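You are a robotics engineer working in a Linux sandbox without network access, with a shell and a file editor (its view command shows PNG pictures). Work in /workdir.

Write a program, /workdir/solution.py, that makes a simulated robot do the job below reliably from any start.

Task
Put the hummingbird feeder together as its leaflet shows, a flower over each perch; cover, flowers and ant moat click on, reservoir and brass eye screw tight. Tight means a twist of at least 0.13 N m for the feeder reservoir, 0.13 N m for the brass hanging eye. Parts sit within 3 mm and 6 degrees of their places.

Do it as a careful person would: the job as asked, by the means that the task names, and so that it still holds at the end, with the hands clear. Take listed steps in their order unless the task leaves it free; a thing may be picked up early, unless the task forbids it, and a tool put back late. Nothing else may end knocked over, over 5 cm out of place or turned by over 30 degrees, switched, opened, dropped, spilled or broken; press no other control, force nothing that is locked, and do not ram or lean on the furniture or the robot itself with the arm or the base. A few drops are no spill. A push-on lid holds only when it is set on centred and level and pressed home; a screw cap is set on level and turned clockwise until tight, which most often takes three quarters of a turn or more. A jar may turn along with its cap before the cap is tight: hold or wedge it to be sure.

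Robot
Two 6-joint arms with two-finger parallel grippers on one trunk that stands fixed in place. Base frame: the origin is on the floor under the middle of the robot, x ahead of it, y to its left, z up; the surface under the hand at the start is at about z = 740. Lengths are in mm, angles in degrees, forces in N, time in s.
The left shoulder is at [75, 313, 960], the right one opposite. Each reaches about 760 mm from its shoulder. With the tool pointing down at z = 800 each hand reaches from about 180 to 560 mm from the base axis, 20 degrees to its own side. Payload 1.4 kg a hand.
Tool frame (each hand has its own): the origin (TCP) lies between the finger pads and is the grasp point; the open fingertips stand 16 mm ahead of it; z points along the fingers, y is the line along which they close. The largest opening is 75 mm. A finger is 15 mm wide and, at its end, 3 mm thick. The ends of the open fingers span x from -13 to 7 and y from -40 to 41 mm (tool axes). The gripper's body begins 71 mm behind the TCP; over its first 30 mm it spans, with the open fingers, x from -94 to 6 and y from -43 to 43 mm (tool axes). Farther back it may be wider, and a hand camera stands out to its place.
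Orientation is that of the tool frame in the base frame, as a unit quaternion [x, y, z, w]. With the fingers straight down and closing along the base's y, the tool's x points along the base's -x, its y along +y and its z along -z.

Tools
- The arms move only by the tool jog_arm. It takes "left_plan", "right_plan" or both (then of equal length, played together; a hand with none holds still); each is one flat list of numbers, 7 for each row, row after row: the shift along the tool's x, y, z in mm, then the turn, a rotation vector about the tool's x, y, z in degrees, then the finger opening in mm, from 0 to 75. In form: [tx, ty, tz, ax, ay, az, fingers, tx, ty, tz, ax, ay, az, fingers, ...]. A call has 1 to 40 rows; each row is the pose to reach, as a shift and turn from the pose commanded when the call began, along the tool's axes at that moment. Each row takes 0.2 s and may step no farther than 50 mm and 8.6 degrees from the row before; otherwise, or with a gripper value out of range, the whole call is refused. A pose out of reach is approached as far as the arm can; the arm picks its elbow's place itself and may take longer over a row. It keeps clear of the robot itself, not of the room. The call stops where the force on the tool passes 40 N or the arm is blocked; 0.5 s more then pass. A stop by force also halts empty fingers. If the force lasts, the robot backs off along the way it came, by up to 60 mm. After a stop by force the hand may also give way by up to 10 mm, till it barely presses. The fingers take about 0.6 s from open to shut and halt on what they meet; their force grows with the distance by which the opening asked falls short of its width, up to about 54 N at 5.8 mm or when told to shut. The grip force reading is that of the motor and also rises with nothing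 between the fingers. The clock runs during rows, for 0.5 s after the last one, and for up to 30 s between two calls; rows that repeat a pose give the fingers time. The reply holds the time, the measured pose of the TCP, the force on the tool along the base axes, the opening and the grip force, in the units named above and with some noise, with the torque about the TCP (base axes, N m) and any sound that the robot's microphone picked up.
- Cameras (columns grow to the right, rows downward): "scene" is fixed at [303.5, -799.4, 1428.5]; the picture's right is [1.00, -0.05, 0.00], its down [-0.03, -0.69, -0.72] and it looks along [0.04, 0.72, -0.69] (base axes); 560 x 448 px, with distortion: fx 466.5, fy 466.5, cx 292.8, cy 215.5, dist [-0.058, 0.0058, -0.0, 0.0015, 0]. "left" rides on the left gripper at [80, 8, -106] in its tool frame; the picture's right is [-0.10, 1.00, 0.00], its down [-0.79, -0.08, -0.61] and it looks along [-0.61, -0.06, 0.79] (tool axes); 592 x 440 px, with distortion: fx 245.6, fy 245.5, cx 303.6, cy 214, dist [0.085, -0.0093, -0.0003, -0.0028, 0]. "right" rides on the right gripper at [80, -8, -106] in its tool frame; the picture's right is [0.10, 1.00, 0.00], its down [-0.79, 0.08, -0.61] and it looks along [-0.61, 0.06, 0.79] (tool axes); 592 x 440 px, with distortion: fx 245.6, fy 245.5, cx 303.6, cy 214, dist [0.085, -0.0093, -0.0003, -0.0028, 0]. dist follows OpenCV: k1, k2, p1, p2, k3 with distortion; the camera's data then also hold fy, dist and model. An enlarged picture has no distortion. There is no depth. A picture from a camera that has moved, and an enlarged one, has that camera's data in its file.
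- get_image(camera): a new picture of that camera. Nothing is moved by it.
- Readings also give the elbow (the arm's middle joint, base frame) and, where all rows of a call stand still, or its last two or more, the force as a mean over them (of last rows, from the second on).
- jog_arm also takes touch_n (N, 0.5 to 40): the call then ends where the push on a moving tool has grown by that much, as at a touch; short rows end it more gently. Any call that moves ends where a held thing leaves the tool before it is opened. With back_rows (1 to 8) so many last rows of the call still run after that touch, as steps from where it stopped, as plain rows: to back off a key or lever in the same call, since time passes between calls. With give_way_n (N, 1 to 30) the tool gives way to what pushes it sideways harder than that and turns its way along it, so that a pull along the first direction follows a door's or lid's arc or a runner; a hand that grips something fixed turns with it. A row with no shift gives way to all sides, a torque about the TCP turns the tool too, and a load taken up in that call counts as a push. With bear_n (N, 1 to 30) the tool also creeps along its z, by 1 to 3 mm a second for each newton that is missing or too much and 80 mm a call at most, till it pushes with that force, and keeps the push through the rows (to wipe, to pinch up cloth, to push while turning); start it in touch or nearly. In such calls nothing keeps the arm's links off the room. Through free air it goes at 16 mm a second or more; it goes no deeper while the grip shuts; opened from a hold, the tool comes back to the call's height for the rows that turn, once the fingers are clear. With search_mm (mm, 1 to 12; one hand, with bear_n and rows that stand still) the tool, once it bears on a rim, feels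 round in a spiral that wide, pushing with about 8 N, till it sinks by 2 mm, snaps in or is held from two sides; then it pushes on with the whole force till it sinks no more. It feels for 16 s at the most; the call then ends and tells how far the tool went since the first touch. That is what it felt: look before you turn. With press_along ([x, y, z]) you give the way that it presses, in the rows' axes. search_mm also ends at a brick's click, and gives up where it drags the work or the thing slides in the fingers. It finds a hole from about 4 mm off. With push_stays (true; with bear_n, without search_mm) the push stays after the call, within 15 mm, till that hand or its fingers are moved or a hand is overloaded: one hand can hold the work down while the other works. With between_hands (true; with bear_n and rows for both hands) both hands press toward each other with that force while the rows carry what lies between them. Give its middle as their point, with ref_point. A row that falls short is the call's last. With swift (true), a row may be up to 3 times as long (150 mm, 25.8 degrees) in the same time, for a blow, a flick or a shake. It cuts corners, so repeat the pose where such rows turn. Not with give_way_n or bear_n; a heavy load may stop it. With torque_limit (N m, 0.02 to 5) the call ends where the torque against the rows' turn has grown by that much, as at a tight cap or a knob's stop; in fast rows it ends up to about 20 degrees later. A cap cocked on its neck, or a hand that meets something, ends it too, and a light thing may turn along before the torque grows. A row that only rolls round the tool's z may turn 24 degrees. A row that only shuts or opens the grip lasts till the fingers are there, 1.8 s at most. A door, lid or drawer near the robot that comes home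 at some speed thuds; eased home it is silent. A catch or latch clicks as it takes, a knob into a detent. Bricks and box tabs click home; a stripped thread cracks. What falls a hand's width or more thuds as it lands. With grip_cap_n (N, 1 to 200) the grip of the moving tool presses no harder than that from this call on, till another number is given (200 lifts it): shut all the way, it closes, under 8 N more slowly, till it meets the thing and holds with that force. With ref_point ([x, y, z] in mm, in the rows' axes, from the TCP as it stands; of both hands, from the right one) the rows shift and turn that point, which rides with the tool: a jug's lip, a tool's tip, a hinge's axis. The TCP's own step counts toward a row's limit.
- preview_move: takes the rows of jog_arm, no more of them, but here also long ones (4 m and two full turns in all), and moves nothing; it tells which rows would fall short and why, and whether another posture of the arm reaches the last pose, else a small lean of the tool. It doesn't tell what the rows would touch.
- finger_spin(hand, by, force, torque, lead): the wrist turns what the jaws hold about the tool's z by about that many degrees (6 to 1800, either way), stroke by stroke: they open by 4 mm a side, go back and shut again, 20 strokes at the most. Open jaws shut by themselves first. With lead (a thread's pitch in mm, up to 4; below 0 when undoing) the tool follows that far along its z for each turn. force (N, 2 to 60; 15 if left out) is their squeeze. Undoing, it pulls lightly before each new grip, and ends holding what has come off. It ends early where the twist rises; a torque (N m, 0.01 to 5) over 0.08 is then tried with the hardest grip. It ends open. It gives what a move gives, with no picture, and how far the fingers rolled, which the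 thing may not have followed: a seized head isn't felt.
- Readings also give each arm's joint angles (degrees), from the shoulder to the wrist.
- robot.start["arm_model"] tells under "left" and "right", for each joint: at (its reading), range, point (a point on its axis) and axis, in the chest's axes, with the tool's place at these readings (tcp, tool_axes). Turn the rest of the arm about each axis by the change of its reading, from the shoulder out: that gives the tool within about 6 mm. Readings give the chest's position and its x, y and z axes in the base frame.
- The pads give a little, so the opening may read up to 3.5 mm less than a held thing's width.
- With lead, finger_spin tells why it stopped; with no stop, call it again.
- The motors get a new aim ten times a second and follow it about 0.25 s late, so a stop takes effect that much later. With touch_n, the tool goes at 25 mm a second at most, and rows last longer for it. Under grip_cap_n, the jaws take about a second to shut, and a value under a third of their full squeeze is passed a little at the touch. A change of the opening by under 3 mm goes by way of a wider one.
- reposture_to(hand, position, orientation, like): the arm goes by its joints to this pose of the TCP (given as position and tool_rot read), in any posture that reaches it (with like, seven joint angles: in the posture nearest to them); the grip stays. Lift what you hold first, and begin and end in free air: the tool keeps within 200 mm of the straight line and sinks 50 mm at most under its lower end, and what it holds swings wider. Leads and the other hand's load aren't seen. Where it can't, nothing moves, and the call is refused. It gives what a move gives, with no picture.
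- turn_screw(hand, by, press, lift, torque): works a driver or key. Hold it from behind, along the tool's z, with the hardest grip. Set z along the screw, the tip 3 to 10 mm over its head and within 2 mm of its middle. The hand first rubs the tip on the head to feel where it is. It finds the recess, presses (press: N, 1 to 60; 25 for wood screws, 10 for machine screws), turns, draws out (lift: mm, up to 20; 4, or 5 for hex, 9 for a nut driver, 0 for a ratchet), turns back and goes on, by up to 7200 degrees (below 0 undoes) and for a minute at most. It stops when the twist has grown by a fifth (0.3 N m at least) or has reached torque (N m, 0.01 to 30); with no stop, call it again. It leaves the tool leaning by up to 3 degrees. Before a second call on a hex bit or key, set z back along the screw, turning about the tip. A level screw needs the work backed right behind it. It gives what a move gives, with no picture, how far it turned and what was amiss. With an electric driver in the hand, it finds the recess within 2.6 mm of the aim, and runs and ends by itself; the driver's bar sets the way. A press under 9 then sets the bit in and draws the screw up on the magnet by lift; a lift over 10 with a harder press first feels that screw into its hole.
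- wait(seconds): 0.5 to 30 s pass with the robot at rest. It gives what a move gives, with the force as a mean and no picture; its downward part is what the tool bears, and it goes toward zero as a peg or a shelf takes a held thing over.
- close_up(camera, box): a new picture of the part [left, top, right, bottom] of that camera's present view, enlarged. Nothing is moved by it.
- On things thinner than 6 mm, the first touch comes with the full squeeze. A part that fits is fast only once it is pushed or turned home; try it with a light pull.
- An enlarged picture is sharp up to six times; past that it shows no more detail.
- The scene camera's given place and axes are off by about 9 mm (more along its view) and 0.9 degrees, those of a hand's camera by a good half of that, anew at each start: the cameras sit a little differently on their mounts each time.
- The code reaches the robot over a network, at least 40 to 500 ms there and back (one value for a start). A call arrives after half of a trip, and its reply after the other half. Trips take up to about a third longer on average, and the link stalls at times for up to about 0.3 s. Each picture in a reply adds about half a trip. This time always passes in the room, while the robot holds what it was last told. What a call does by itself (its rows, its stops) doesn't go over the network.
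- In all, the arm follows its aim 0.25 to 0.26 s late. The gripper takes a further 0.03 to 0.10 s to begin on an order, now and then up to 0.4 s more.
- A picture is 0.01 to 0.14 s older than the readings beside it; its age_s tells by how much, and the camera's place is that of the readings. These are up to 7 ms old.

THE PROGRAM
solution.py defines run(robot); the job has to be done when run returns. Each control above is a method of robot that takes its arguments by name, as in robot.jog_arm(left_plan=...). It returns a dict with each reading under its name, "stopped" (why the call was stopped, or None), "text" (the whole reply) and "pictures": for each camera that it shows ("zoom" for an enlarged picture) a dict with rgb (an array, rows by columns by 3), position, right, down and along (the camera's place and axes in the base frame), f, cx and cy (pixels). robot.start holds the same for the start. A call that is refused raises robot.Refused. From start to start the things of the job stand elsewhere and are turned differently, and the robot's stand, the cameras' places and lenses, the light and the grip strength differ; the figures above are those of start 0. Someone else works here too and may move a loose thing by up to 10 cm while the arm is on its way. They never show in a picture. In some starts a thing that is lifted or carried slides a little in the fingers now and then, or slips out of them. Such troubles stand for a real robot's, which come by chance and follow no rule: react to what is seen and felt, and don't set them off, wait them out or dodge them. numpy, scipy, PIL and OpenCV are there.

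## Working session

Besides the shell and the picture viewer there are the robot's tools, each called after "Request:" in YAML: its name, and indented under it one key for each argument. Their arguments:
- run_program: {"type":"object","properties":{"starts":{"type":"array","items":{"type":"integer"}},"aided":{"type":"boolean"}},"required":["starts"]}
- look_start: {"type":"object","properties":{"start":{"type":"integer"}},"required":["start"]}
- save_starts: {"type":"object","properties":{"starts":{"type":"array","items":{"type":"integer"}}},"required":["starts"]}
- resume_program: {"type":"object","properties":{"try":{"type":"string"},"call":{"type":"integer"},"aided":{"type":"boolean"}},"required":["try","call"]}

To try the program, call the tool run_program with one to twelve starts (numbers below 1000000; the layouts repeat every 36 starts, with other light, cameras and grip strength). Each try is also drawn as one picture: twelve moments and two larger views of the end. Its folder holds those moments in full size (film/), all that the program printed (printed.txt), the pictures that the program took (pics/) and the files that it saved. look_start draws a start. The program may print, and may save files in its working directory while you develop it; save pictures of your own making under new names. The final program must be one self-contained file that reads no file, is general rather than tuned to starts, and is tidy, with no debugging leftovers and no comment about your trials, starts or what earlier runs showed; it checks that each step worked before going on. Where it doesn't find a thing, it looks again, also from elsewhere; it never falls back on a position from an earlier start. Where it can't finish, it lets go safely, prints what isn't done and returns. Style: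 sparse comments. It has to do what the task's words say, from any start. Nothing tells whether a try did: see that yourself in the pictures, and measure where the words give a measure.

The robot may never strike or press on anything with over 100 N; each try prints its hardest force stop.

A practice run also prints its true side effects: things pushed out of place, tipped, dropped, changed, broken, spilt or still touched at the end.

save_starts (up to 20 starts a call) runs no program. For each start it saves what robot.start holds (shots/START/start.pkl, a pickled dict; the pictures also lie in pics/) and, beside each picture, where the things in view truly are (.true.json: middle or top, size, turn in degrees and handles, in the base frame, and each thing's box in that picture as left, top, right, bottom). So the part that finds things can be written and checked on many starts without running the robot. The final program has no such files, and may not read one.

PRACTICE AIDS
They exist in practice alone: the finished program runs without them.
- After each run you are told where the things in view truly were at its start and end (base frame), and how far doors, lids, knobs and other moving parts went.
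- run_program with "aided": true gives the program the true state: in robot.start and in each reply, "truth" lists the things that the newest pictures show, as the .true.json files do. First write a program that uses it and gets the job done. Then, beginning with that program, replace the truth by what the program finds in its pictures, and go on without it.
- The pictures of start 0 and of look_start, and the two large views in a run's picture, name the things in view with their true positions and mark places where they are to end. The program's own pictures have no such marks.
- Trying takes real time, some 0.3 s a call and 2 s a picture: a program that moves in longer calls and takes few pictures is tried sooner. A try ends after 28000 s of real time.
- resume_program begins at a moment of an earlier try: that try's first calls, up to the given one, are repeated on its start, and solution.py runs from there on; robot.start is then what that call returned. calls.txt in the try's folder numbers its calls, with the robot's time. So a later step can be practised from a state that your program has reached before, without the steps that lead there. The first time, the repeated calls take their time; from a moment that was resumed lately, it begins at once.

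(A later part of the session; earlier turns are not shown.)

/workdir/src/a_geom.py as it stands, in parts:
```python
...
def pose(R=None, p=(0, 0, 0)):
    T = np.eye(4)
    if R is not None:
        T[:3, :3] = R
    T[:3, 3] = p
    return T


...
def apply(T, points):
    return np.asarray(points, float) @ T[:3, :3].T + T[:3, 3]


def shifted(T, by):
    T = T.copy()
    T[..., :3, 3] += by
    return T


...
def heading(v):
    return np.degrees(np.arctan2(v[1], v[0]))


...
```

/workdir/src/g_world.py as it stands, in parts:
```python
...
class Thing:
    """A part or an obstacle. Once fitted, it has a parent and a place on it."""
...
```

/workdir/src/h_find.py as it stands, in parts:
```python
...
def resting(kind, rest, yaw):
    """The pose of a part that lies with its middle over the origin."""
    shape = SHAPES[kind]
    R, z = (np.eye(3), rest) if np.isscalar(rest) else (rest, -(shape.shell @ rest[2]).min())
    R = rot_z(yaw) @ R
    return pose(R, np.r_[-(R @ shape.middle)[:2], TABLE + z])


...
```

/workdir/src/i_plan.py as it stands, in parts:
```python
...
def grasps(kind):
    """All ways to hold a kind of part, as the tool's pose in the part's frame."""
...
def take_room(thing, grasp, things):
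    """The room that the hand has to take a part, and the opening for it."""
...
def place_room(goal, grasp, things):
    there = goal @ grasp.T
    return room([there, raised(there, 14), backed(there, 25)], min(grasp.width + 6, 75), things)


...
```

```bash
        for kind in ("perch", "flower", "reservoir", "moat", "eye"):
            for parent, seat in itertools.product([self.base] if kind == "perch" else self.fitted(SEATS[kind][0]),
                                                  SEATS[kind][1]):
                known = [part for part in self.fitted(kind) if norm((part.pose - seat)[:2, 3]) < 9]
                part = known[0] if known else Thing(kind, seat)
                part.parent = parent
                seen = self.shows(view, part)
                if seen and not known and kind in ("perch", "flower"):
                    self.things.append(part)
                if seen is False and known:
                    self.things = [thing for thing in self.things if not thing.rides_on(part)]

    def measure_cover(self, arm):
        """Finds how far the cover is turned on the base, by its flowers or else its holes."""
        cover, flowers = self.fitted("cover")[0], self.fitted("flower")
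        view = self.sight(arm, self.base)
        view.screens = []
        for part in self.fitted("reservoir", "moat", "eye"):
            view.hide(part.shape, part.T, 1.5)
        if flowers:
            turns = np.arange(-45, 45, 0.5)
            match = np.array([sum(np.prod(presence(view, flower.shape, cover.T @ pose(rot_z(turn)) @ flower.pose, view.open))
                                  for flower in flowers) for turn in turns])
            peak = np.clip(match - 0.6 * match.max(), 0, None) @ np.exp(4j * np.radians(turns))
            turn = np.degrees(np.angle(peak)) / 4
        else:
            view.hide(fingers(max(arm.width, 0)), arm.T, 0.8)
            view.hide(PALM, arm.T, 2.0)
            found = fit([view], cover.shape, cover.T, 4, (1, 1, 1, 0.3, 0.3, 6))
            DEV.fit(view, cover.shape, cover.T, found, "holes")  # dev
            turn = gap(cover.T, found.T)[5]
        self.seat_cover(cover, wrap(heading(cover.pose[:, 0]) + turn, 90))
        DEV.say("cover turn %.1f" % heading(cover.pose[:, 0]))  # dev
        return heading(cover.pose[:, 0])

    def seat_cover(self, cover, turn):
        cover.parent, cover.hand, cover.pose = self.base, None, SEATS["cover"][1][0] @ pose(rot_z(turn))
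        self.base.shape = joined([(SHAPES["base"], np.eye(4)), (cover.shape, cover.pose)])
E
cat > src/k_hands.py <<'E'
# ---------------------------------------------------------------- handling

class Hands(Cell):
    """Taking, carrying and setting down."""

    def check_hold(self, arm):
        """Finds how the load sits in the fingers, also if it has slid or swung."""
        part = arm.load
        view = arm.close_up(apply(part.T, part.shape.shell), 14)
        for rider in self.things:
            if rider.root is part and rider.kind not in (part.kind, "cover"):
                view.hide(rider.shape, rider.T, 1.5)
        view.T = arm.eye
        best = fit([view], part.shape, part.pose, 3, (2, 1, 1.5, 2, 4, 2))
        if best.score < 0.72:
            starts = [pose(rot_y(turn), (x, 0, z)) @ part.pose for turn, x, z in (
                (0, 0, 0), (14, 0, 0), (-14, 0, 0), (28, 0, 0), (-28, 0, 0), (0, 5, 0), (0, -5, 0), (0, 0, 5), (0, 0, 10))]
            if 0 < SYMMETRY[part.kind] <= 90:
                starts += [part.pose @ pose(rot_z(SYMMETRY[part.kind] * share)) for share in (-0.3, 0.3, 0.5)]
            other = max((fit([view], part.shape, T, 5, (4, 1, 4, 2, 8, 4)) for T in starts), key=lambda found: found.score)
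            DEV.say("  hold %.2f, other %.2f" % (best.score, other.score))  # dev
            best = other if other.score > best.score + 0.06 else best
        DEV.fit(view, part.shape, part.pose, best, "held " + part.kind)  # dev
        if best.score > 0.4:
            part.pose = best.T
        return best.score > 0.4

    def take(self, part, plan):
        """From just behind a grasp, closes on a part and lifts it."""
        arm, grasp = plan.arm, plan.grasp
        at = part.T @ grasp.T
        part.failures.append((arm, at))
        arm.glide(backed(at, 12), rest=1)
        arm.settle(backed(at, 12), 2.0, tries=2)
        arm.glide(at, 8)
        arm.settle(at, 1.2, tries=3, rise=1.0)
        DEV.say("at grasp", gap(arm.T, at))  # dev
        arm.grip(0)
        DEV.say("gripped %.1f of %.1f" % (arm.width, grasp.width))  # dev
        part.examined, part.stay = False, None
        if abs(arm.width + 0.8 - grasp.width) > 3.5 or arm.width < 1.5:
            arm.grip(plan.opening)
            self.withdraw(arm)
            return False
        part.put(part.T, hand=arm)
        part.pose[1, 3] -= apply(part.pose, grasp.T[:3, 3])[1]
        arm.load, arm.held_width = part, arm.width
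        arm.glide(self.above(arm, arm.T, 45), 15, rest=1)
        self.check_hold(arm)
        return True

    def above(self, arm, T, height):
        """The pose raised by as much of a height as the arm can reach."""
        poses = np.array([raised(T, by) for by in np.linspace(height, 0, 9)])
        return poses[np.argmax(arm.angles(poses)[1] > 3)]

    def withdraw(self, arm):
        arm.glide(way_out(arm, arm.T, max(arm.width, 0), self.things), 15, rest=1)

    def let_go(self, arm, extra=10):
        """Opens the fingers, with no push left in the arm."""
        part = arm.load
        arm.push(0, (0, 0, 0), 2)
        if part is not None:
            part.put(part.T)
        arm.load = None
        arm.grip(arm.width + extra)

    def set_down(self, arm, goal):
        part = arm.load
        self.travel(arm, self.above(arm, goal @ inv(part.pose), 35))
        arm.rest(2)
        self.check_hold(arm)
        there = goal @ inv(part.pose)
        arm.glide(raised(there, 6), 10, rest=1)
        arm.settle(raised(there, 6), 2.0, tries=2)
        arm.glide(raised(arm.T, there[2, 3] - arm.T[2, 3] - 2), 2.5, rest=1)
        DEV.say("set down", part.kind, goal[:2, 3].round(), gap(goal, part.T), arm.force)  # dev
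        self.let_go(arm, 14)
        part.failures, part.examined, part.stay = [], False, None
        self.withdraw(arm)

    def stops(self, part, every_rest=False, taboo=()):
        taboo = list(taboo) + [self.base.T] * (part is not self.base)
        return stopovers(part, free_spots(self.table, part, self.things, taboo), every_rest)

    def plan(self, part, goals):
        """The next move that brings a part toward one of its goals, and the stops if it ends at one."""
        best, via = choose(self.arms, part, goals, self.things), None
        for every_rest in (False, True):
            if best is None or best.cost > DETOUR + 2 and not every_rest:
                stops = self.stops(part, every_rest)
                costs = remaining_costs(self.arms, part, stops, goals, self.things)
                detour = choose(self.arms, part, stops, self.things, costs, 0.5, best.cost if best else np.inf)
                if detour is not None:
                    best, via = detour, (stops, 2 * costs)
        if best is None:
            self.blanks.append(Thing(part.kind, part.T))
            raise Trouble("no way was found to take the %s" % part.kind)
        DEV.plan(part, best, via)  # dev
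        return best, via

    def fetch(self, part, goals):
        """Takes a part, by way of the table if need be. Returns the arm and the goal that it is held for."""
        for _ in range(7):
            if not part.examined:
                self.examine(part)
            plan, via = self.plan(part, goals)
            arm, planned = plan.arm, part.T
            self.travel(arm, backed(planned @ plan.grasp.T, 55))
            arm.rest(3, plan.opening)
            self.sight(arm, part)
            change = gap(planned @ plan.grasp.T, part.T @ plan.grasp.T)
            if norm(change[:3]) > 12 or norm(change[3:]) > 15 or strain(arm, (part.T @ plan.grasp.T)[None]) == np.inf:
                continue
            if self.take(part, plan):
                goal = None if via else best_goal(arm, goals, self.things)
                if goal is not None:
                    return arm, goal
                self.set_aside(arm, via)
        raise Trouble("the %s could not be taken" % part.kind)

    def set_aside(self, arm, via=None):
        """Sets the load down on the table, at one of the stops given if it can."""
        part = arm.load
        goal = best_goal(arm, via[0], self.things, via[1]) if via else None
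        for every_rest in (False, True):
            if goal is None:
                stops = self.stops(part, every_rest)
                goal = best_goal(arm, stops, self.things, norm(stops[:, :3, 3] - part.middle, axis=1) / 150)
        if goal is None:
            raise Trouble("there is no place for the %s" % part.kind)
        self.set_down(arm, goal)

    def move_base(self, yaws, cost_of):
        """Brings the base to the place that costs least, clearing that first."""
        base, places = self.base, work_places(self.table, self.base, self.things, yaws)
        costs = cost_of(np.array([T for T, _, _ in places])) + [crowding for _, crowding, _ in places]
        for k in np.argsort(costs)[:25]:
            T, _, blocking = places[k]
            if k == 0 or costs[k] == np.inf:
                break
            goals = np.array([T @ pose(rot_z(a)) for a in range(0, 360, 90 if len(yaws) > 1 else 20)])
            if choose(self.arms, base, goals, [thing for thing in self.things if thing not in blocking], weight=0.5):
                DEV.say("move base", T[:2, 3], "%.1f for %.1f" % (costs[k], costs[0]), [b.kind for b in blocking])  # dev
                for part in blocking:
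                    self.set_down(*self.fetch(part, self.stops(part, taboo=[T])))
                self.set_down(*self.fetch(base, goals))
                self.examine(base)
                return
        DEV.say("base stays %.1f" % costs[0])  # dev
E
cat > src/l_job.py <<'E'
# ---------------------------------------------------------------- the job

# How deep a part must sink to have found its hole, and the pushes that may take it home.
FITS = {"cover": (4, (5, 10, 16)), "perch": (4, (2,)), "flower": (2.5, (6, 12, 18, 25)), "gasket": (0, ()),
        "reservoir": (3, (5,)), "moat": (2.5, (6, 12, 18)), "eye": (1.5, (4,))}
# Per thread: its pitch, the turn it takes at least, the push and the twist that tighten it, the opening between strokes.
THREADS = {"reservoir": (3.4, 540, 14, 0.2, 75), "eye": (1.1, 780, 12, 0.18, 58)}
# Where a fingertip may press a part that clicks on.
PRESS_SPOTS = {"cover": (44, 12.5), "moat": (25, 34), "flower": (0, 18)}


def about(axis, angle, T, pitch=0.0):
    """T screwed about the z of a pose."""
    return axis @ pose(rot_z(angle), (0, 0, pitch * angle / 360)) @ inv(axis) @ T


class Job(Hands):
    """The steps of the leaflet."""

    def sight_seat(self, arm, parent, reach):
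        """Sights the base and, far above it, the moat as well."""
        self.sight(arm, self.base, reach)
        if parent.kind == "moat":
            view = self.close_up(arm, parent, 10)
            found = fit([view], parent.shape, parent.T, 3, (3, 3, 0.7, 0.5, 0.5, 1))
            DEV.fit(view, parent.shape, parent.T, found, "top")  # dev
            if found.score > 0.6:
                parent.put(shifted(parent.T, (found.T - parent.T)[:3, 3] * (1, 1, 0)), parent.parent)

    def enter(self, arm, parent, seat):
        """Starts the load into its hole. After a miss it lifts a little and lands on the likeliest spot left."""
        part, entry, deep = arm.load, ENTRY[arm.load.kind], FITS[arm.load.kind][0]
        foot = np.array([0, 0, part.shape.shell[:, 2].min()])

        def hand_at(height, aside=(0, 0)):
            return shifted(parent.T @ seat, (*aside, height)) @ inv(part.pose)

        def tip():
            return apply(part.pose, foot)

        def offset():
            return apply(part.T, foot) - apply(parent.T @ seat, foot)

        self.travel(arm, self.above(arm, hand_at(entry + 6), 26))
        arm.rest(2)
        if not self.check_hold(arm):
            raise Trouble("the %s is not seen in the fingers" % part.kind)
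        self.sight(arm, self.base)
        arm.glide(hand_at(entry + 5), 10, rest=1)
        arm.settle(hand_at(entry + 4.5), 1.5, tip(), tries=3)
        spots, misses = np.array(list(itertools.product(np.arange(-5, 5.1, 0.25), repeat=2))), []
        for attempt in range(12):
            if attempt % 3 == 2:
                self.check_hold(arm)
            self.sight_seat(arm, parent, 3)
            chance = np.exp(-norm(spots, axis=1) ** 2 / 1.2) + 0.03 * np.exp(-norm(spots, axis=1) ** 2 / 12)
            for miss in misses:
                chance *= 1 - 0.9 * np.exp(-norm(spots - miss, axis=1) ** 4)
            aside = spots[np.argmax(cv2.GaussianBlur(chance.reshape(41, 41), (0, 0), 2.5))]
            arm.settle(hand_at(entry, aside), 0.35, tip(), tries=4, rise=0)
            DEV.hover = offset()  # dev
            arm.dip(offset()[2] - entry + 1.5, apply(part.T, foot))
            landed = offset()
            arm.glide(raised(arm.T, min(entry - deep - 2 - landed[2], -2)), 2, rest=1)
            self.base.stay = None
            DEV.say("peck", part.kind, aside, "hover", DEV.hover, "landed", landed, "then", offset(), arm.force)  # dev
            if offset()[2] < entry - deep + 0.5 or not deep:
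                return
            early = offset()[2] + 0.4 - entry
            misses.append(landed[:2])
            # The height of the first touch tells how far along the camera's ray the part was misjudged.
            if attempt == 0 and abs(early) < 3.5:
                ray = apply(part.T, foot) - (arm.T @ arm.eye)[:3, 3]
                error = early * np.r_[0.8 * ray[:2] / -ray[2], -1]
                part.put(shifted(part.T, error), hand=arm)
                misses = [landed[:2] + error[:2]]
            rim = max(offset()[2], entry)
            for _ in range(3):
                if offset()[2] < rim + 1.5:
                    arm.dip(offset()[2] - rim - 3, apply(part.T, foot))
        raise Trouble("the %s did not find its hole" % part.kind)

    def fit_part(self, kind):
        """Takes a loose part of a kind, puts it on a free seat and checks that it sits there."""
        if not self.loose(kind):
            raise Trouble("no loose %s is in sight" % kind)
        part = min(self.loose(kind), key=lambda part: norm(part.middle - self.base.middle))
        parent = next(thing for thing in self.things if thing.kind == SEATS[kind][0])
        seats = [seat @ pose(rot_z(a)) for seat in SEATS[kind][1] for a in range(0, 360, TURN_STEPS[kind])
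                 if all(norm((other.pose - seat)[:2, 3]) > 9 for other in self.fitted(kind))]
        early = ENTRY[kind] * (kind == "gasket")
        DEV.say("=====", kind)  # dev
        arm, goal = self.fetch(part, raised(parent.T @ np.array(seats), early))
        seat = min(seats, key=lambda seat: norm(gap(parent.T @ seat, goal)))
        snaps = self.snaps
        self.enter(arm, parent, seat)
        tip = part.pose[:3, 3]
        if kind not in THREADS and kind != "gasket":
            arm.glide(raised(arm.T, (parent.T @ seat - part.T)[2, 3] - 1), 3, rest=1)
        for force in FITS[kind][1]:
            if self.snaps == snaps:
                arm.push(force, tip)
                DEV.say("push", force, gap(parent.T @ seat, part.T), arm.force, self.snaps - snaps)  # dev
        arm.load = None
        part.parent, part.hand, part.pose = parent, None, seat
        part.firm = kind in ("perch", "gasket") or kind in PRESS_SPOTS and self.snaps > snaps
        if kind in THREADS:
            return self.tighten(part, arm)
        if kind == "cover":
            self.seat_cover(part, 0)
        self.let_go(arm, {"cover": 20, "moat": 18}.get(kind, 10))
        self.withdraw(arm)
        self.check_fit(arm, part)

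    def check_fit(self, arm, part):
        arm.rest(1, 75)
        if part.kind == "cover":
            self.measure_cover(arm)
        else:
            self.sight(arm, self.base)
        view = self.close_up(arm, part, 10)
        found = fit([view], part.shape, part.T, 3, (3, 3, 3, 5, 5, 5))
        DEV.fit(view, part.shape, part.T, found, "seated " + part.kind)  # dev
        if self.shows(view, part) is False and part.kind != "gasket":
            self.things.remove(part)
            raise Trouble("the %s is not on its seat" % part.kind)

    def press(self, part):
        """Presses a part with the shut fingertips; tells whether it clicked."""
        radius, height = PRESS_SPOTS[part.kind]
        spots = [pose(rot_z(a)) @ pose(rot_y(lean) @ rot_z(yaw) @ DOWN, (radius, 0, height)) @ pose(p=(0, 0, -16))
                 for a in range(45, 360, 90) for lean in range(0, 41, 10) for yaw in range(0, 360, 30)]
        poses = part.T @ np.array(spots)
        options = [(cost, arm, [backed(T, 6), backed(T, 40)])
                   for arm in self.arms for cost, T in zip(working_strain(arm, poses, 40), poses)]
        arm, (near, far) = easiest(options, 2, self.things, 3)
        spot, snaps, tip = inv(part.T) @ backed(near, -6), self.snaps, (0, 0, 16)
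        self.travel(arm, far)
        arm.rest(2, 40)
        self.sight(arm, self.base)
        arm.grip(0)
        arm.glide(backed(part.T @ spot, 6), 12, rest=1)
        arm.settle(backed(part.T @ spot, 6), 1.5, tip, tries=2)
        arm.glide(backed(part.T @ spot, -2), 2.5, rest=1)
        for force in (6, 12, 20):
            if self.snaps == snaps:
                arm.push(force, tip)
        DEV.say("pressed", part.kind, gap(part.T @ spot, arm.T), arm.force, self.snaps - snaps)  # dev
        arm.push(0, tip, 2)
        arm.glide(backed(arm.T, 40), 15, rest=1)
        self.base.stay, part.firm = None, True
        return self.snaps > snaps

    def secure(self):
        """Presses home whatever was heard to come loose."""
        for part in self.fitted("cover") + self.fitted("moat") + self.fitted("flower"):
            if self.popped:
                self.press(part)
        self.popped = 0

    def span(self, arm, axis, T):
        """How far an arm can turn clockwise about an axis from a pose."""
        poses = np.array([about(axis, -a, T) for a in range(0, 271, 10)])
        others = [thing for thing in self.things if thing.root is not self.base]
        fair = (arm.angles(poses)[1] > 4) & (np.abs(np.diff(arm.angles(poses[[0, *range(28)]])[0][:, 5])) < 40)
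        count = np.argmin(np.r_[fair, False])
        while count > 1 and room(poses[:count:2], 60, others) < 12:
            count -= 2
        return 10 * (count - 1)

    def regrip(self, part, arm):
        """Takes a threaded part from above, as far back as the wrist goes. Without an arm at it, one comes first."""
        holds = [grasp for grasp in grasps(part.kind) if grasp.lean == -10 and (grasp.cost or part.kind != "eye")]
        span, hand, grasp = max(((self.span(hand, part.T, part.T @ grasp.T), hand, grasp)
                                 for hand in ([arm] if arm else self.arms) for grasp in holds), key=lambda entry: entry[0])
        if span < 30:
            raise Trouble("no hand can turn the %s here" % part.kind)
        opening, there, swung = THREADS[part.kind][4], part.T @ grasp.T, False
        if arm:
            now = arm.T
            turn = (heading(there[:, 1]) - heading(now[:, 1])) % 360
            for by in (turn, turn - 360):
                way = [between(about(part.T, by * k, now), about(part.T, by * (k - 1), there), k)
                       for k in np.linspace(0, 1, int(abs(by) / 8) + 8)[1:]]
                q, spare = arm.angles(np.array(way))
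                if not swung and spare.min() > 2 and np.abs(np.diff(q, axis=0)).max() < 30:
                    swung = arm.follow(way, rest=1)
            if not swung:
                self.withdraw(arm)
        if not swung:
            self.travel(hand, way_out(hand, there, opening, self.things))
            hand.rest(3, opening)
            self.sight(hand, self.base)
            hand.glide(part.T @ grasp.T, 12, rest=1)
        self.sight_seat(hand, part.parent, 3)
        hand.settle(part.T @ grasp.T, 1.0, tries=3)
        hand.grip(0)
        DEV.say("regrip", part.kind, "span", span, "width %.1f of %.1f" % (hand.width, grasp.width), bool(swung))  # dev
        if abs(hand.width + 0.8 - grasp.width) > 4:
            raise Trouble("the %s is not between the fingers" % part.kind)
        return hand

    def stroke(self, arm, part, most, pace):
        """Bears down on a threaded part and turns it clockwise; tells how far, and whether the twist stopped it."""
        pitch, _, force, twist, _ = THREADS[part.kind]
        axis, tip = part.T, apply(inv(arm.T), part.T[:3, 3])
        arm.push(force, tip)
        start = arm.T
        angles = np.arange(pace, min(self.span(arm, axis, start), most) + 1, pace)
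        stopped = len(angles) and arm.follow([about(axis, -a, start, pitch) for a in angles], rest=1, force=force,
                                             tip=tip, torque_limit=twist)["stopped"]
        turned = (heading(start[:, 1]) - heading(arm.T[:, 1]) + 30) % 360 - 30
        DEV.say("stroke", part.kind, "%.0f of %s" % (turned, angles[-1:]), bool(stopped), arm.force, arm.torque)  # dev
        part.pose = part.pose @ pose(rot_z(-turned))
        part.turned += turned
        self.base.stay = None
        return turned, bool(stopped)

    def straighten_cover(self, arm, part):
        """While the cover is loose, turns it back by the part in the fingers; tells how far it had slipped."""
        slipped = turn = self.measure_cover(arm)
        for _ in range(4):
            if abs(turn) > 1.5:
                start, axis = arm.T, part.T
                arm.follow([about(axis, -a, start) for a in np.linspace(0, turn, int(abs(turn) / 3) + 3)[1:]], rest=2)
                self.base.stay = None
                turn = self.measure_cover(arm)
        return abs(slipped)

    def tighten(self, part, arm=None):
        """Screws a part home stroke by stroke, until the twist stops the hand twice in a row."""
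        arm = arm or self.regrip(part, None)
        for _ in range(16):
            if self.stroke(arm, part, 270, 5)[1] and part.turned > THREADS[part.kind][1]:
                turned, stopped = self.stroke(arm, part, 30, 3)
                part.firm = stopped and turned < 15
            arm.push(0, (0, 0, 0), 2)
            held = part.T
            if self.popped:
                self.straighten_cover(arm, part)
            else:
                self.sight(arm, self.base, 8)
                part.put(pose(held[:3, :3], part.T[:3, 3]), part.parent)
            arm.grip(THREADS[part.kind][4])
            DEV.say("turned %.0f" % part.turned, part.firm)  # dev
            DEV.save(self)  # dev
            if part.firm or self.popped:
                self.withdraw(arm)
                return
            arm = self.regrip(part, arm)
        raise Trouble("the %s does not come tight" % part.kind)

    def undone(self):
        """The kinds of parts that are not all firmly in place, in the leaflet's order."""
        return [kind for kind in ORDER if sum(part.firm for part in self.fitted(kind)) < COUNTS[kind]]

    def step(self):
        """Does the next thing that is to be done."""
        if self.popped:
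            return self.secure()
        kind = self.undone()[0]
        small, late = self.loose("perch", "flower"), self.loose("gasket", "reservoir", "moat", "eye")
        if kind == "cover" and not self.fitted("cover"):
            self.move_base(range(0, 90, 15), lambda poses: trimming_costs(self.arms, poses, small)
                           + np.minimum(screwing_costs(self.arms, poses, late), DETOUR + 4))
        elif kind not in ("cover", "perch", "flower"):
            self.move_base([0], lambda poses: screwing_costs(self.arms, poses, late))
        for part in self.fitted(kind):
            if not part.firm:
                return self.tighten(part) if kind in THREADS else self.press(part)
        self.fit_part(kind)

    def clear_hands(self):
        """Sets down what is held, opens the fingers and takes the arm away."""
        arm = self.working
        if arm is not None:
            if arm.load is not None:
                arm.push(0, (0, 0, 0), 2)
                arm.glide(self.above(arm, arm.T, 30), 10)
                self.set_aside(arm)
            else:
                if arm.opening < 2:
                    self.let_go(arm, 18)
                self.withdraw(arm)
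            self.park(arm)

    def assemble(self):
        troubles, known = 0, False
        while troubles < 12:
            try:
                if not known:
                    self.clear_hands()
                    self.survey()
                    known = True
                while self.popped or self.undone():
                    self.step()
                    DEV.save(self)  # dev
                self.audit(self.visit(self.arms, apply(self.base.T, (0, 0, 60)), 330))
                if not self.undone():
                    break
            except Trouble as trouble:
                print("Starting over from a new look:", trouble)
                DEV.trouble(self, trouble)  # dev
                troubles, known = troubles + 1, False
        with contextlib.suppress(Trouble):
            self.clear_hands()
        print("Not done: " + ", ".join(self.undone()) if self.undone() else "The feeder is assembled.")


def run(robot):
    Job(robot).assemble()
E
python3 - <<'E'
def sub(f,a,b):
    s=open(f).read(); assert a in s,(f,a); open(f,'w').write(s.replace(a,b))
sub('src/a_geom.py','import functools\nimport itertools','import contextlib\nimport functools\nimport itertools\nimport re')
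sub('src/c_parts.py','''# What each part goes on''','''ORDER = ("cover", "perch", "flower", "gasket", "reservoir", "moat", "eye")
# The steps in which a part may be turned on its seat.
TURN_STEPS = {"cover": 90, "perch": 360, "flower": 20, "gasket": 15, "reservoir": 15, "moat": 15, "eye": 10}
# What each part goes on''')
sub('src/c_parts.py','(0, 0, 20.5)','(0, 0, 20)')
sub('src/c_parts.py','"reservoir": 12.5','"reservoir": 13')
open('src/c_parts.py','a').write('''

''') if 0 else None
sub('src/c_parts.py','''"moat": 9, "eye": 8}
''','''"moat": 9, "eye": 8}


def nearest_turn(kind, T, like):
    """Of the poses in which a part looks as it does at T, the one nearest to another."""
    R = T[:3, :3].T @ like[:3, :3]
    turn = np.degrees(np.arctan2(R[1, 0] - R[0, 1], R[0, 0] + R[1, 1]))
    return T @ pose(rot_z(turn - (wrap(turn, SYMMETRY[kind]) if SYMMETRY[kind] else 0)))
''')
sub('src/g_world.py','''        self.examined, self.failures = False, []
''','''        self.examined = self.firm = False
        self.failures, self.turned = [], 0.0
''')
sub('src/g_world.py','''    @property
    def middle(self):''','''    def rides_on(self, other):
        return self is other or self.parent is not None and self.parent.rides_on(other)

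    @property
    def middle(self):''')
sub('src/f_arm.py','''        self.opening, self.load, self.lost = 75.0, None, True''','''        self.opening, self.load, self.held_width, self.lost = 75.0, None, 0.0, True''')
sub('src/f_arm.py','''        self.opening = self.opening if opening is None else float(np.clip(opening, 0, 75))
        rows = [self.aim]''','''        self.opening = self.opening if opening is None else float(np.clip(opening, 0, 75))
        if self.lost:
            self.jump(self.q)
        rows = [self.aim]''')
sub('src/f_arm.py','''            if reply["stopped"] or "bear_n" in options:
                self.aim, self.lost = self.q.copy(), True
                break
''','''            if reply["stopped"]:
                self.aim, self.lost = self.q.copy(), "torque grew" not in reply["stopped"]
                if self.lost:
                    raise Trouble(reply["stopped"])
                break
''')
sub('src/f_arm.py','''    def grip(self, opening, **options):
        return self.steer([self.aim], opening, **options)
''','''    def grip(self, opening):
        self.rest(1, opening)

    def rest(self, rows, opening=None):
        self.steer([self.q if self.lost else self.aim] * rows, opening)
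''')
sub('src/f_arm.py','''        view.hide(fingers(max(self.width, 0)), self.T, 0.8)
        view.hide(PALM, self.T, 2.0)
''','''        view.hand = [(fingers(max(self.width, 0)), inv(self.eye)), (PALM, inv(self.eye))]
        view.unhide()
''')
sub('src/d_vision.py','''    def pixels(self, points):''','''    def unhide(self):
        """Forgets all that may hide things but the hand."""
        self.screens = [(shape.screen(T), spare) for (shape, T), spare in zip(self.hand, (0.8, 2.0))]

    def pixels(self, points):''')
sub('src/j_cell.py','''        view.screens = []
        self.screen(view, part)''','''        view.unhide()
        self.screen(view, part)''')
sub('src/j_cell.py','''        view.screens = []
        for part in''','''        view.unhide()
        for part in''')
sub('src/j_cell.py','''            view.hide(fingers(max(arm.width, 0)), arm.T, 0.8)
            view.hide(PALM, arm.T, 2.0)
''','')
sub('src/h_find.py','''    P = apply(inv(view.T) @ T, surface_points(shape)[::16])
    pixels = view.pixels(P)
    pixels = pixels[view.inside(pixels) & (P[:, 2] > 0.5 * norm(P, axis=1))].round().astype(int)
''','''    P = apply(inv(view.T) @ T, surface_points(shape)[::17])
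    pixels, shown = view.pixels(P), P[:, 2] > 0.5 * norm(P, axis=1)
    for screen, _ in view.screens[len(view.hand):]:
        shown &= ~covered(screen, P, 0.0)
    pixels = pixels[view.inside(pixels) & shown].round().astype(int)
''')
sub('src/h_find.py','''    """The pixels of a view that show neither the hand nor the leaflet's print."""
    hidden = np.zeros(view.size[::-1], np.uint8)
    for thing in things:
''','''    """The pixels of a view that show neither the hand, the leaflet's print, a held part nor the feeder."""
    hidden = np.zeros(view.size[::-1], np.uint8)
    for thing in things:
        if thing.hand or thing.parent or thing.kind == "base" and thing.examined:
            P = apply(inv(view.T) @ thing.T, thing.shape.shell)
            if (P[:, 2] > 0.4 * norm(P, axis=1)).all():
                grown = 2 * int(3 * view.f / P[:, 2].mean()) + 1
                hidden |= cv2.dilate(view.silhouette(thing.shape, thing.T), np.ones((grown, grown)))
''')
sub('src/i_plan.py','''def route(arm, goal, things):''','''def way_out(arm, T, width, things):
    """A pose in free air to which the hand has a straight way from T."""
    def worth(step):
        way = np.array([shifted(T, step * share) for share in (0.2, 0.4, 0.6, 0.8, 1)])
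        if arm.angles(way)[1].min() < 2.5:
            return -np.inf
        return 3 * min(room(way, width, things), here - 0.5, 3) + min(room(way[-1:], width, things), 12)

    here, steps = room([T], width, things), [-T[:3, 2] * 55, UP * 55, -T[:3, 2] * 35, UP * 35]
    steps += [UP * rise + unit(T[:3, 0] * (1, 1, 0)) * level for level, rise in ((45, 30), (-45, 30), (70, 8), (-70, 8))]
    return shifted(T, max(steps + [np.zeros(3)], key=worth))


def route(arm, goal, things):''')
sub('exp/dev.py','''    def say(s,*a): print('[%d %.0fs]'%(s.n,s.t),*a)''','''    out=None
    def say(s,*a): print('[%d %.0fs %.0fc]'%(s.n,s.t,time.process_time()),*a,file=s.out or sys.stdout,flush=True)
    def plan(s,part,p,via): s.say('plan',part.kind,part.middle.round(),'tilt %.0f'%angle_between(part.T[:3,2],UP),'cost %.1f'%p.cost,p.arm.hand,'lean',p.grasp.lean,'w',p.grasp.width,'open',p.opening,'tool %.0f > %.0f'%(angle_between((part.T@p.grasp.T)[:3,2],-UP),angle_between((p.goal@p.grasp.T)[:3,2],-UP)),'VIA %s'%p.goal[:2,3].round() if via else '')
    def survey(s,c):
        out=[]
        for t in c.things:
            u=[x for x in s.seen.values() if x.kind==t.kind]
            if u and not t.parent: m=lambda x: x.middle if x.shape else x.T[:3,3]; out.append('%s %.0f'%(t.kind[:3],min(norm(m(t)-m(x)) for x in u)))
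        s.say('survey errors',' '.join(out)); s.save(c)
    def trouble(s,c,t):
        import traceback; s.say('TROUBLE',t,' < '.join('%s:%d'%(x.name,x.lineno) for x in traceback.extract_tb(t.__traceback__)[::-1][:6])); s.save(c)
    seen={}''')
sub('exp/dev.py','''        if s.f is None: s.f=open('log.pkl','wb')
''','''        if s.f is None: s.f=open('log.pkl','wb')
        if r.get('heard'): s.say('HEARD',r['heard'])
        if r.get('pictures'):
            for t in r.get('truth',[]): s.seen[t['name'],tuple(t['centre'])]=thing_of(t)
''')
sub('exp/dev.py','''    def run(robot):
        try: f(robot)''','''    def run(robot):
        DEV.out=open('say.txt','w')
        try: f(robot)''')
sub('exp/dev.py','''        DEV.say('cpu',time.process_time())''','''        DEV.say('end'); print('end',DEV.n,'calls %.0f s, cpu %.0f'%(DEV.t,time.process_time()))''')
sub('exp/dev.py','''        if not kinds(cell,'robot'): cell.things.append(Thing("robot", pose(p=(0, 0, TABLE))))
''','')
E
cat > tmp/p2.py <<'E'
import sys; sys.path.insert(0,'/workdir/exp')
from lays import *
class R: start=pickle.load(open('/workdir/shots/0/start.pkl','rb')); Refused=KeyError
class Tb:
    def __init__(s,things): s.edge=min([t.middle[0]-t.shape.radius for t in things if t.shape])-15
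    def margin(s,p): return np.minimum(p[...,0]-s.edge,640-np.abs(p[...,1]))
class Sim(Job):
    def examine(s,t): t.examined=True
    def fetch(s,part,goals):
        for _ in range(4):
            p,via=s.plan(part,goals); s.moves+=1; s.worst=max(s.worst,angle_between((p.goal@p.grasp.T)[:3,2],-UP)*(not via))
            if not via: s.part=part; return p.arm,p.goal
            T=p.goal
            if part.kind=='perch' and T[2,2]>.8: T=shifted(resting('perch',RESTS['perch'][0],heading(T[:,0])),np.r_[apply(T,part.shape.middle)[:2],0])
            part.put(T)
        raise Trouble('loop')
    def set_down(s,arm,goal): s.part.put(goal)
    def enter(s,arm,parent,seat): raise StopIteration((parent,seat))
    def fit_part(s,kind):
        try: Job.fit_part(s,kind)
        except StopIteration as e:
            p=s.part; p.parent,p.pose=e.args[0]; p.firm=True
            if kind=='cover': s.seat_cover(p,0)
            if kind in THREADS:
                holds=[g for g in grasps(kind) if g.lean==-10 and (g.cost or kind!='eye')]
                DEV.say('span',max(s.span(a,p.T,p.T@g.T) for a in s.arms for g in holds))
def make(n):
    c=Sim(R); ts=[]
    for t in layout(n):
        u=thing_of(t); k=u.kind
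        if k=='perch' and t['tilt']>60: u.put(shifted(resting(k,RESTS[k][4],t['yaw']),np.r_[t['centre'][:2],0]))
        elif k=='perch' and t['tilt']<10: u.put(raised(shifted(resting(k,np.eye(3),t['yaw']),np.r_[t['centre'][:2],0]),t['centre'][2]-753))
        if k=='flower' and t['tilt']>40: u.put(shifted(resting(k,RESTS[k][2],t['yaw']),np.r_[t['centre'][:2],0]))
        if k=='base': c.base.put(u.T)
        else: ts.append(u)
    for k in ORDER:
        if sum(t.kind==k for t in ts)<COUNTS[k]: print('missing',k); ts.append(Thing(k,shifted(resting(k,RESTS[k][0],0),(400+40*ORDER.index(k),560,0))))
    c.things+=ts; c.table=Tb(ts+[c.base]); c.moves=c.worst=0
    return c
if __name__=='__main__':
  for n in map(int,sys.argv[1:]):
    c=make(n); t0=time.process_time(); DEV.out=open('tmp/plan_%d.txt'%n,'w')
    try:
        while c.undone(): c.step()
    except Trouble as e: print(n,'TROUBLE',e)
    print(n,'moves',c.moves,'worst lean %.0f'%c.worst,'cpu %.0f'%(time.process_time()-t0),c.base.T[:2,3],flush=True)
E
python3 tmp/p2.py 0 1; cat tmp/plan_0.txt tmp/plan_1.txt | grep -v ====
```

```text
0 TROUBLE loop
0 moves 7 worst lean 30 cpu 13 [455.  12.]
1 TROUBLE no way was found to take the perch
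1 moves 3 worst lean 10 cpu 12 [ 490. -100.]
[0 0s 2c] base stays 27.3
[0 0s 2c] plan cover [389. 254. 756.] tilt 0 cost 0.8 left lean 0 w 42 open 64 tool 0 > 0 
[0 0s 2c] plan perch [314. -77. 747.] tilt 23 cost 5.2 right lean -30 w 14 open 36 tool 7 > 30 
[0 0s 2c] plan perch [ 298. -255.  747.] tilt 23 cost 5.7 right lean -30 w 14 open 36 tool 7 > 30 
[0 0s 6c] plan perch [ 553. -342.  758.] tilt 77 cost 30.5 right lean -100 w 45 open 67 tool 26 > 26 VIA [ 329. -113.]
[0 0s 9c] plan perch [ 320. -125.  758.] tilt 77 cost 17.4 right lean -60 w 45 open 67 tool 21 > 42 VIA [ 333. -237.]
[0 0s 11c] plan perch [ 320. -245.  747.] tilt 23 cost 13.8 right lean 20 w 14 open 36 tool 3 > 20 VIA [ 333. -133.]
[0 0s 14c] plan perch [ 320. -125.  747.] tilt 23 cost 13.8 right lean 20 w 14 open 36 tool 3 > 20 VIA [ 333. -133.]
[0 0s 15c] move base [ 490. -100.] 32.6 for 34.1 []
[0 0s 15c] plan base [575. -79. 754.] tilt 0 cost 0.5 right lean 0 w 3.2 open 25.2 tool 0 > 0 
[0 0s 16c] plan cover [389.  63. 756.] tilt 0 cost 1.2 right lean 0 w 42 open 64 tool 0 > 0 
[0 0s 16c] plan perch [ 366. -132.  747.] tilt 23 cost 2.8 right lean -10 w 14 open 36 tool 13 > 10 
```

```bash
cd /workdir; cat > tmp/p3.py <<'E'
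import sys; sys.path.insert(0,'/workdir/tmp')
from p2 import *
base=Thing('base',pose(p=(400,0,TABLE))); cover=Thing('cover',base.T@SEATS['cover'][1][0])
goal=base.T@SEATS['perch'][1][0]
p=Thing('perch',shifted(resting('perch',RESTS['perch'][0],0),(400,300,0)))
rows={}
for g in grasps('perch'):
    if abs(g.lean)>80: continue
    end=round(heading(g.T[:,1])); pad=apply(g.T,(0,0,0))
    rows.setdefault((g.width,end,g.lean),[]).append('%4.1f/%4.1f'%(place_room(goal,g,[base,cover]),take_room(p,g,[p])[0]))
    rows[g.width,end,g.lean][0:0]=[] 
for k in sorted(rows): 
    g=[g for g in grasps('perch') if (g.width,round(heading(g.T[:,1])),g.lean)==k][0]
    if k[0]==14 or abs(k[2])<35 and k[1]==0: print(k,'z',g.T[:3,2],' '.join(rows[k]))
E
python3 tmp/p3.py
```

```text
(14, -90, -70) z [-0.94  0.   -0.34] -45.9/-109.6 -45.1/-109.7 -44.2/-109.9 -45.9/-110.8 -45.1/-110.9 -44.2/-111.0
(14, -90, -60) z [-0.87  0.   -0.5 ] -19.3/-83.9 -18.0/-83.6 -16.8/-83.3 -19.3/-85.1 -18.0/-84.8 -16.8/-84.5
(14, -90, -50) z [-0.77  0.   -0.64] -0.2/-58.9  1.6/-58.2  3.4/-57.4  0.2/-60.1  1.8/-59.3  3.4/-58.6
(14, -90, -40) z [-0.64  0.   -0.77] -0.8/-32.5  0.7/-31.4  2.3/-30.2 -0.2/-33.7  1.7/-32.5  3.6/-31.4
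(14, -90, -30) z [-0.5   0.   -0.87] -1.6/-5.5 -0.3/-4.0  0.9/-2.5 -0.2/-6.7  1.7/-5.2  3.8/-3.7
(14, -90, -20) z [-0.34  0.   -0.94] -2.2/ 7.3 -0.4/ 7.3  0.5/ 7.3 -0.8/ 7.3  0.2/ 7.3  2.7/ 7.3
(14, -90, -10) z [-0.17  0.   -0.98] -4.2/ 7.3 -2.4/ 7.3  0.0/ 7.3 -1.2/ 7.3 -0.8/ 7.3  0.0/ 7.3
(14, -90, 0) z [ 0.  0. -1.] -4.1/ 7.3 -4.1/ 7.3 -2.5/ 7.3 -1.9/ 7.3 -1.2/ 7.3 -1.2/ 7.3
(14, -90, 10) z [ 0.17 -0.   -0.98] -5.2/ 7.3 -4.2/ 7.3 -4.6/ 7.3 -5.2/ 7.3 -2.8/ 7.3 -1.7/ 7.3
(14, -90, 20) z [ 0.34 -0.   -0.94] -5.6/ 7.3 -6.2/ 7.3 -5.5/ 7.3 -6.4/ 7.3 -6.2/ 7.3 -5.0/ 7.3
(14, -90, 30) z [ 0.5  -0.   -0.87] -7.4/ 7.3 -6.9/ 7.3 -6.8/ 7.3 -9.1/ 7.3 -6.8/ 7.3 -6.9/ 7.3
(14, -90, 40) z [ 0.64 -0.   -0.77] -21.8/ 7.3 -19.9/ 7.3 -18.0/ 7.3 -21.8/ 7.3 -19.9/ 7.3 -18.0/ 7.3
(14, -90, 50) z [ 0.77 -0.   -0.64] -29.2/ 7.3 -27.6/ 7.3 -25.7/ 7.3 -29.2/ 7.3 -27.6/ 7.3 -25.9/ 7.3
(14, -90, 60) z [ 0.87 -0.   -0.5 ] -30.5/ 7.3 -29.3/ 7.3 -29.0/ 7.3 -30.5/ 7.3 -29.3/ 7.3 -30.2/ 7.3
(14, -90, 70) z [ 0.94 -0.   -0.34] -65.7/-8.2 -64.9/-6.5 -64.0/-4.8 -65.7/-9.4 -64.9/-7.7 -64.0/-6.0
(14, -90, 80) z [ 0.98 -0.   -0.17] -102.1/-29.4 -101.7/-28.0 -101.3/-26.7 -102.1/-30.6 -101.7/-29.2 -101.3/-27.8
(14, 90, -80) z [ 0.98  0.   -0.17] -71.4/-16.3 -71.0/-14.9 -70.6/-13.6 -71.4/-17.5 -71.0/-16.1 -70.6/-14.8
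(14, 90, -70) z [ 0.94  0.   -0.34] -45.9/ 7.3 -45.1/ 7.3 -44.2/ 7.3 -45.9/ 7.3 -45.1/ 7.3 -44.2/ 7.3
(14, 90, -60) z [ 0.87  0.   -0.5 ] -24.9/ 7.3 -22.7/ 7.3 -20.6/ 7.3 -27.9/ 7.3 -25.7/ 7.3 -23.6/ 7.3
(14, 90, -50) z [ 0.77  0.   -0.64] -8.0/ 7.3 -5.9/ 7.3 -4.3/ 7.3 -8.6/ 7.3 -6.7/ 7.3 -4.7/ 7.3
(14, 90, -40) z [ 0.64  0.   -0.77] -2.6/ 7.3 -1.7/ 7.3 -3.2/ 7.3 -1.8/ 7.3 -0.6/ 7.3 -0.3/ 7.3
(14, 90, -30) z [ 0.5   0.   -0.87] -0.2/ 7.3 -0.6/ 7.3 -1.5/ 7.3 -0.2/ 7.3  1.7/ 7.3  1.1/ 7.3
(14, 90, -20) z [ 0.34  0.   -0.94] -0.2/ 7.3  0.0/ 7.3  0.1/ 7.3 -0.2/ 7.3  1.6/ 7.3  2.2/ 7.3
(14, 90, -10) z [ 0.17  0.   -0.98] -0.2/ 7.3  0.8/ 7.3  1.7/ 7.3 -0.2/ 7.3  2.0/ 7.3  4.0/ 7.3
(14, 90, 0) z [ 0.  0. -1.]  0.2/ 7.3  2.1/ 7.3  2.1/ 7.3  0.2/ 7.3  2.7/ 7.3  5.1/ 7.3
(14, 90, 10) z [-0.17  0.   -0.98] -0.2/ 7.3  1.5/ 7.3  1.9/ 7.3 -0.2/ 7.3  1.9/ 7.3  4.3/ 7.3
(14, 90, 20) z [-0.34  0.   -0.94] -0.2/-0.1  1.2/ 1.7  2.0/ 3.5 -0.2/-1.3  1.4/ 0.5  3.7/ 2.4
(14, 90, 30) z [-0.5   0.   -0.87] -0.2/-21.0  1.2/-19.5  2.4/-18.0  1.3/-20.6  3.4/-19.1
(45, 0, -30) z [-0.   -0.5  -0.87] -4.6/-5.9 -4.0/-3.5
(45, 0, -20) z [-0.   -0.34 -0.94] -4.6/-6.1 -4.0/-3.5
(45, 0, -10) z [-0.   -0.17 -0.98] -4.1/-5.9 -4.0/-3.2
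(45, 0, 0) z [ 0.  0. -1.] -4.0/-5.2 -4.0/-2.5
(45, 0, 10) z [ 0.    0.17 -0.98] -4.1/-6.0 -4.1/-3.3
(45, 0, 20) z [ 0.    0.34 -0.94] -4.1/-6.4 -3.9/-3.8
(45, 0, 30) z [ 0.    0.5  -0.87] -4.8/-6.3 -3.9/-4.0
```

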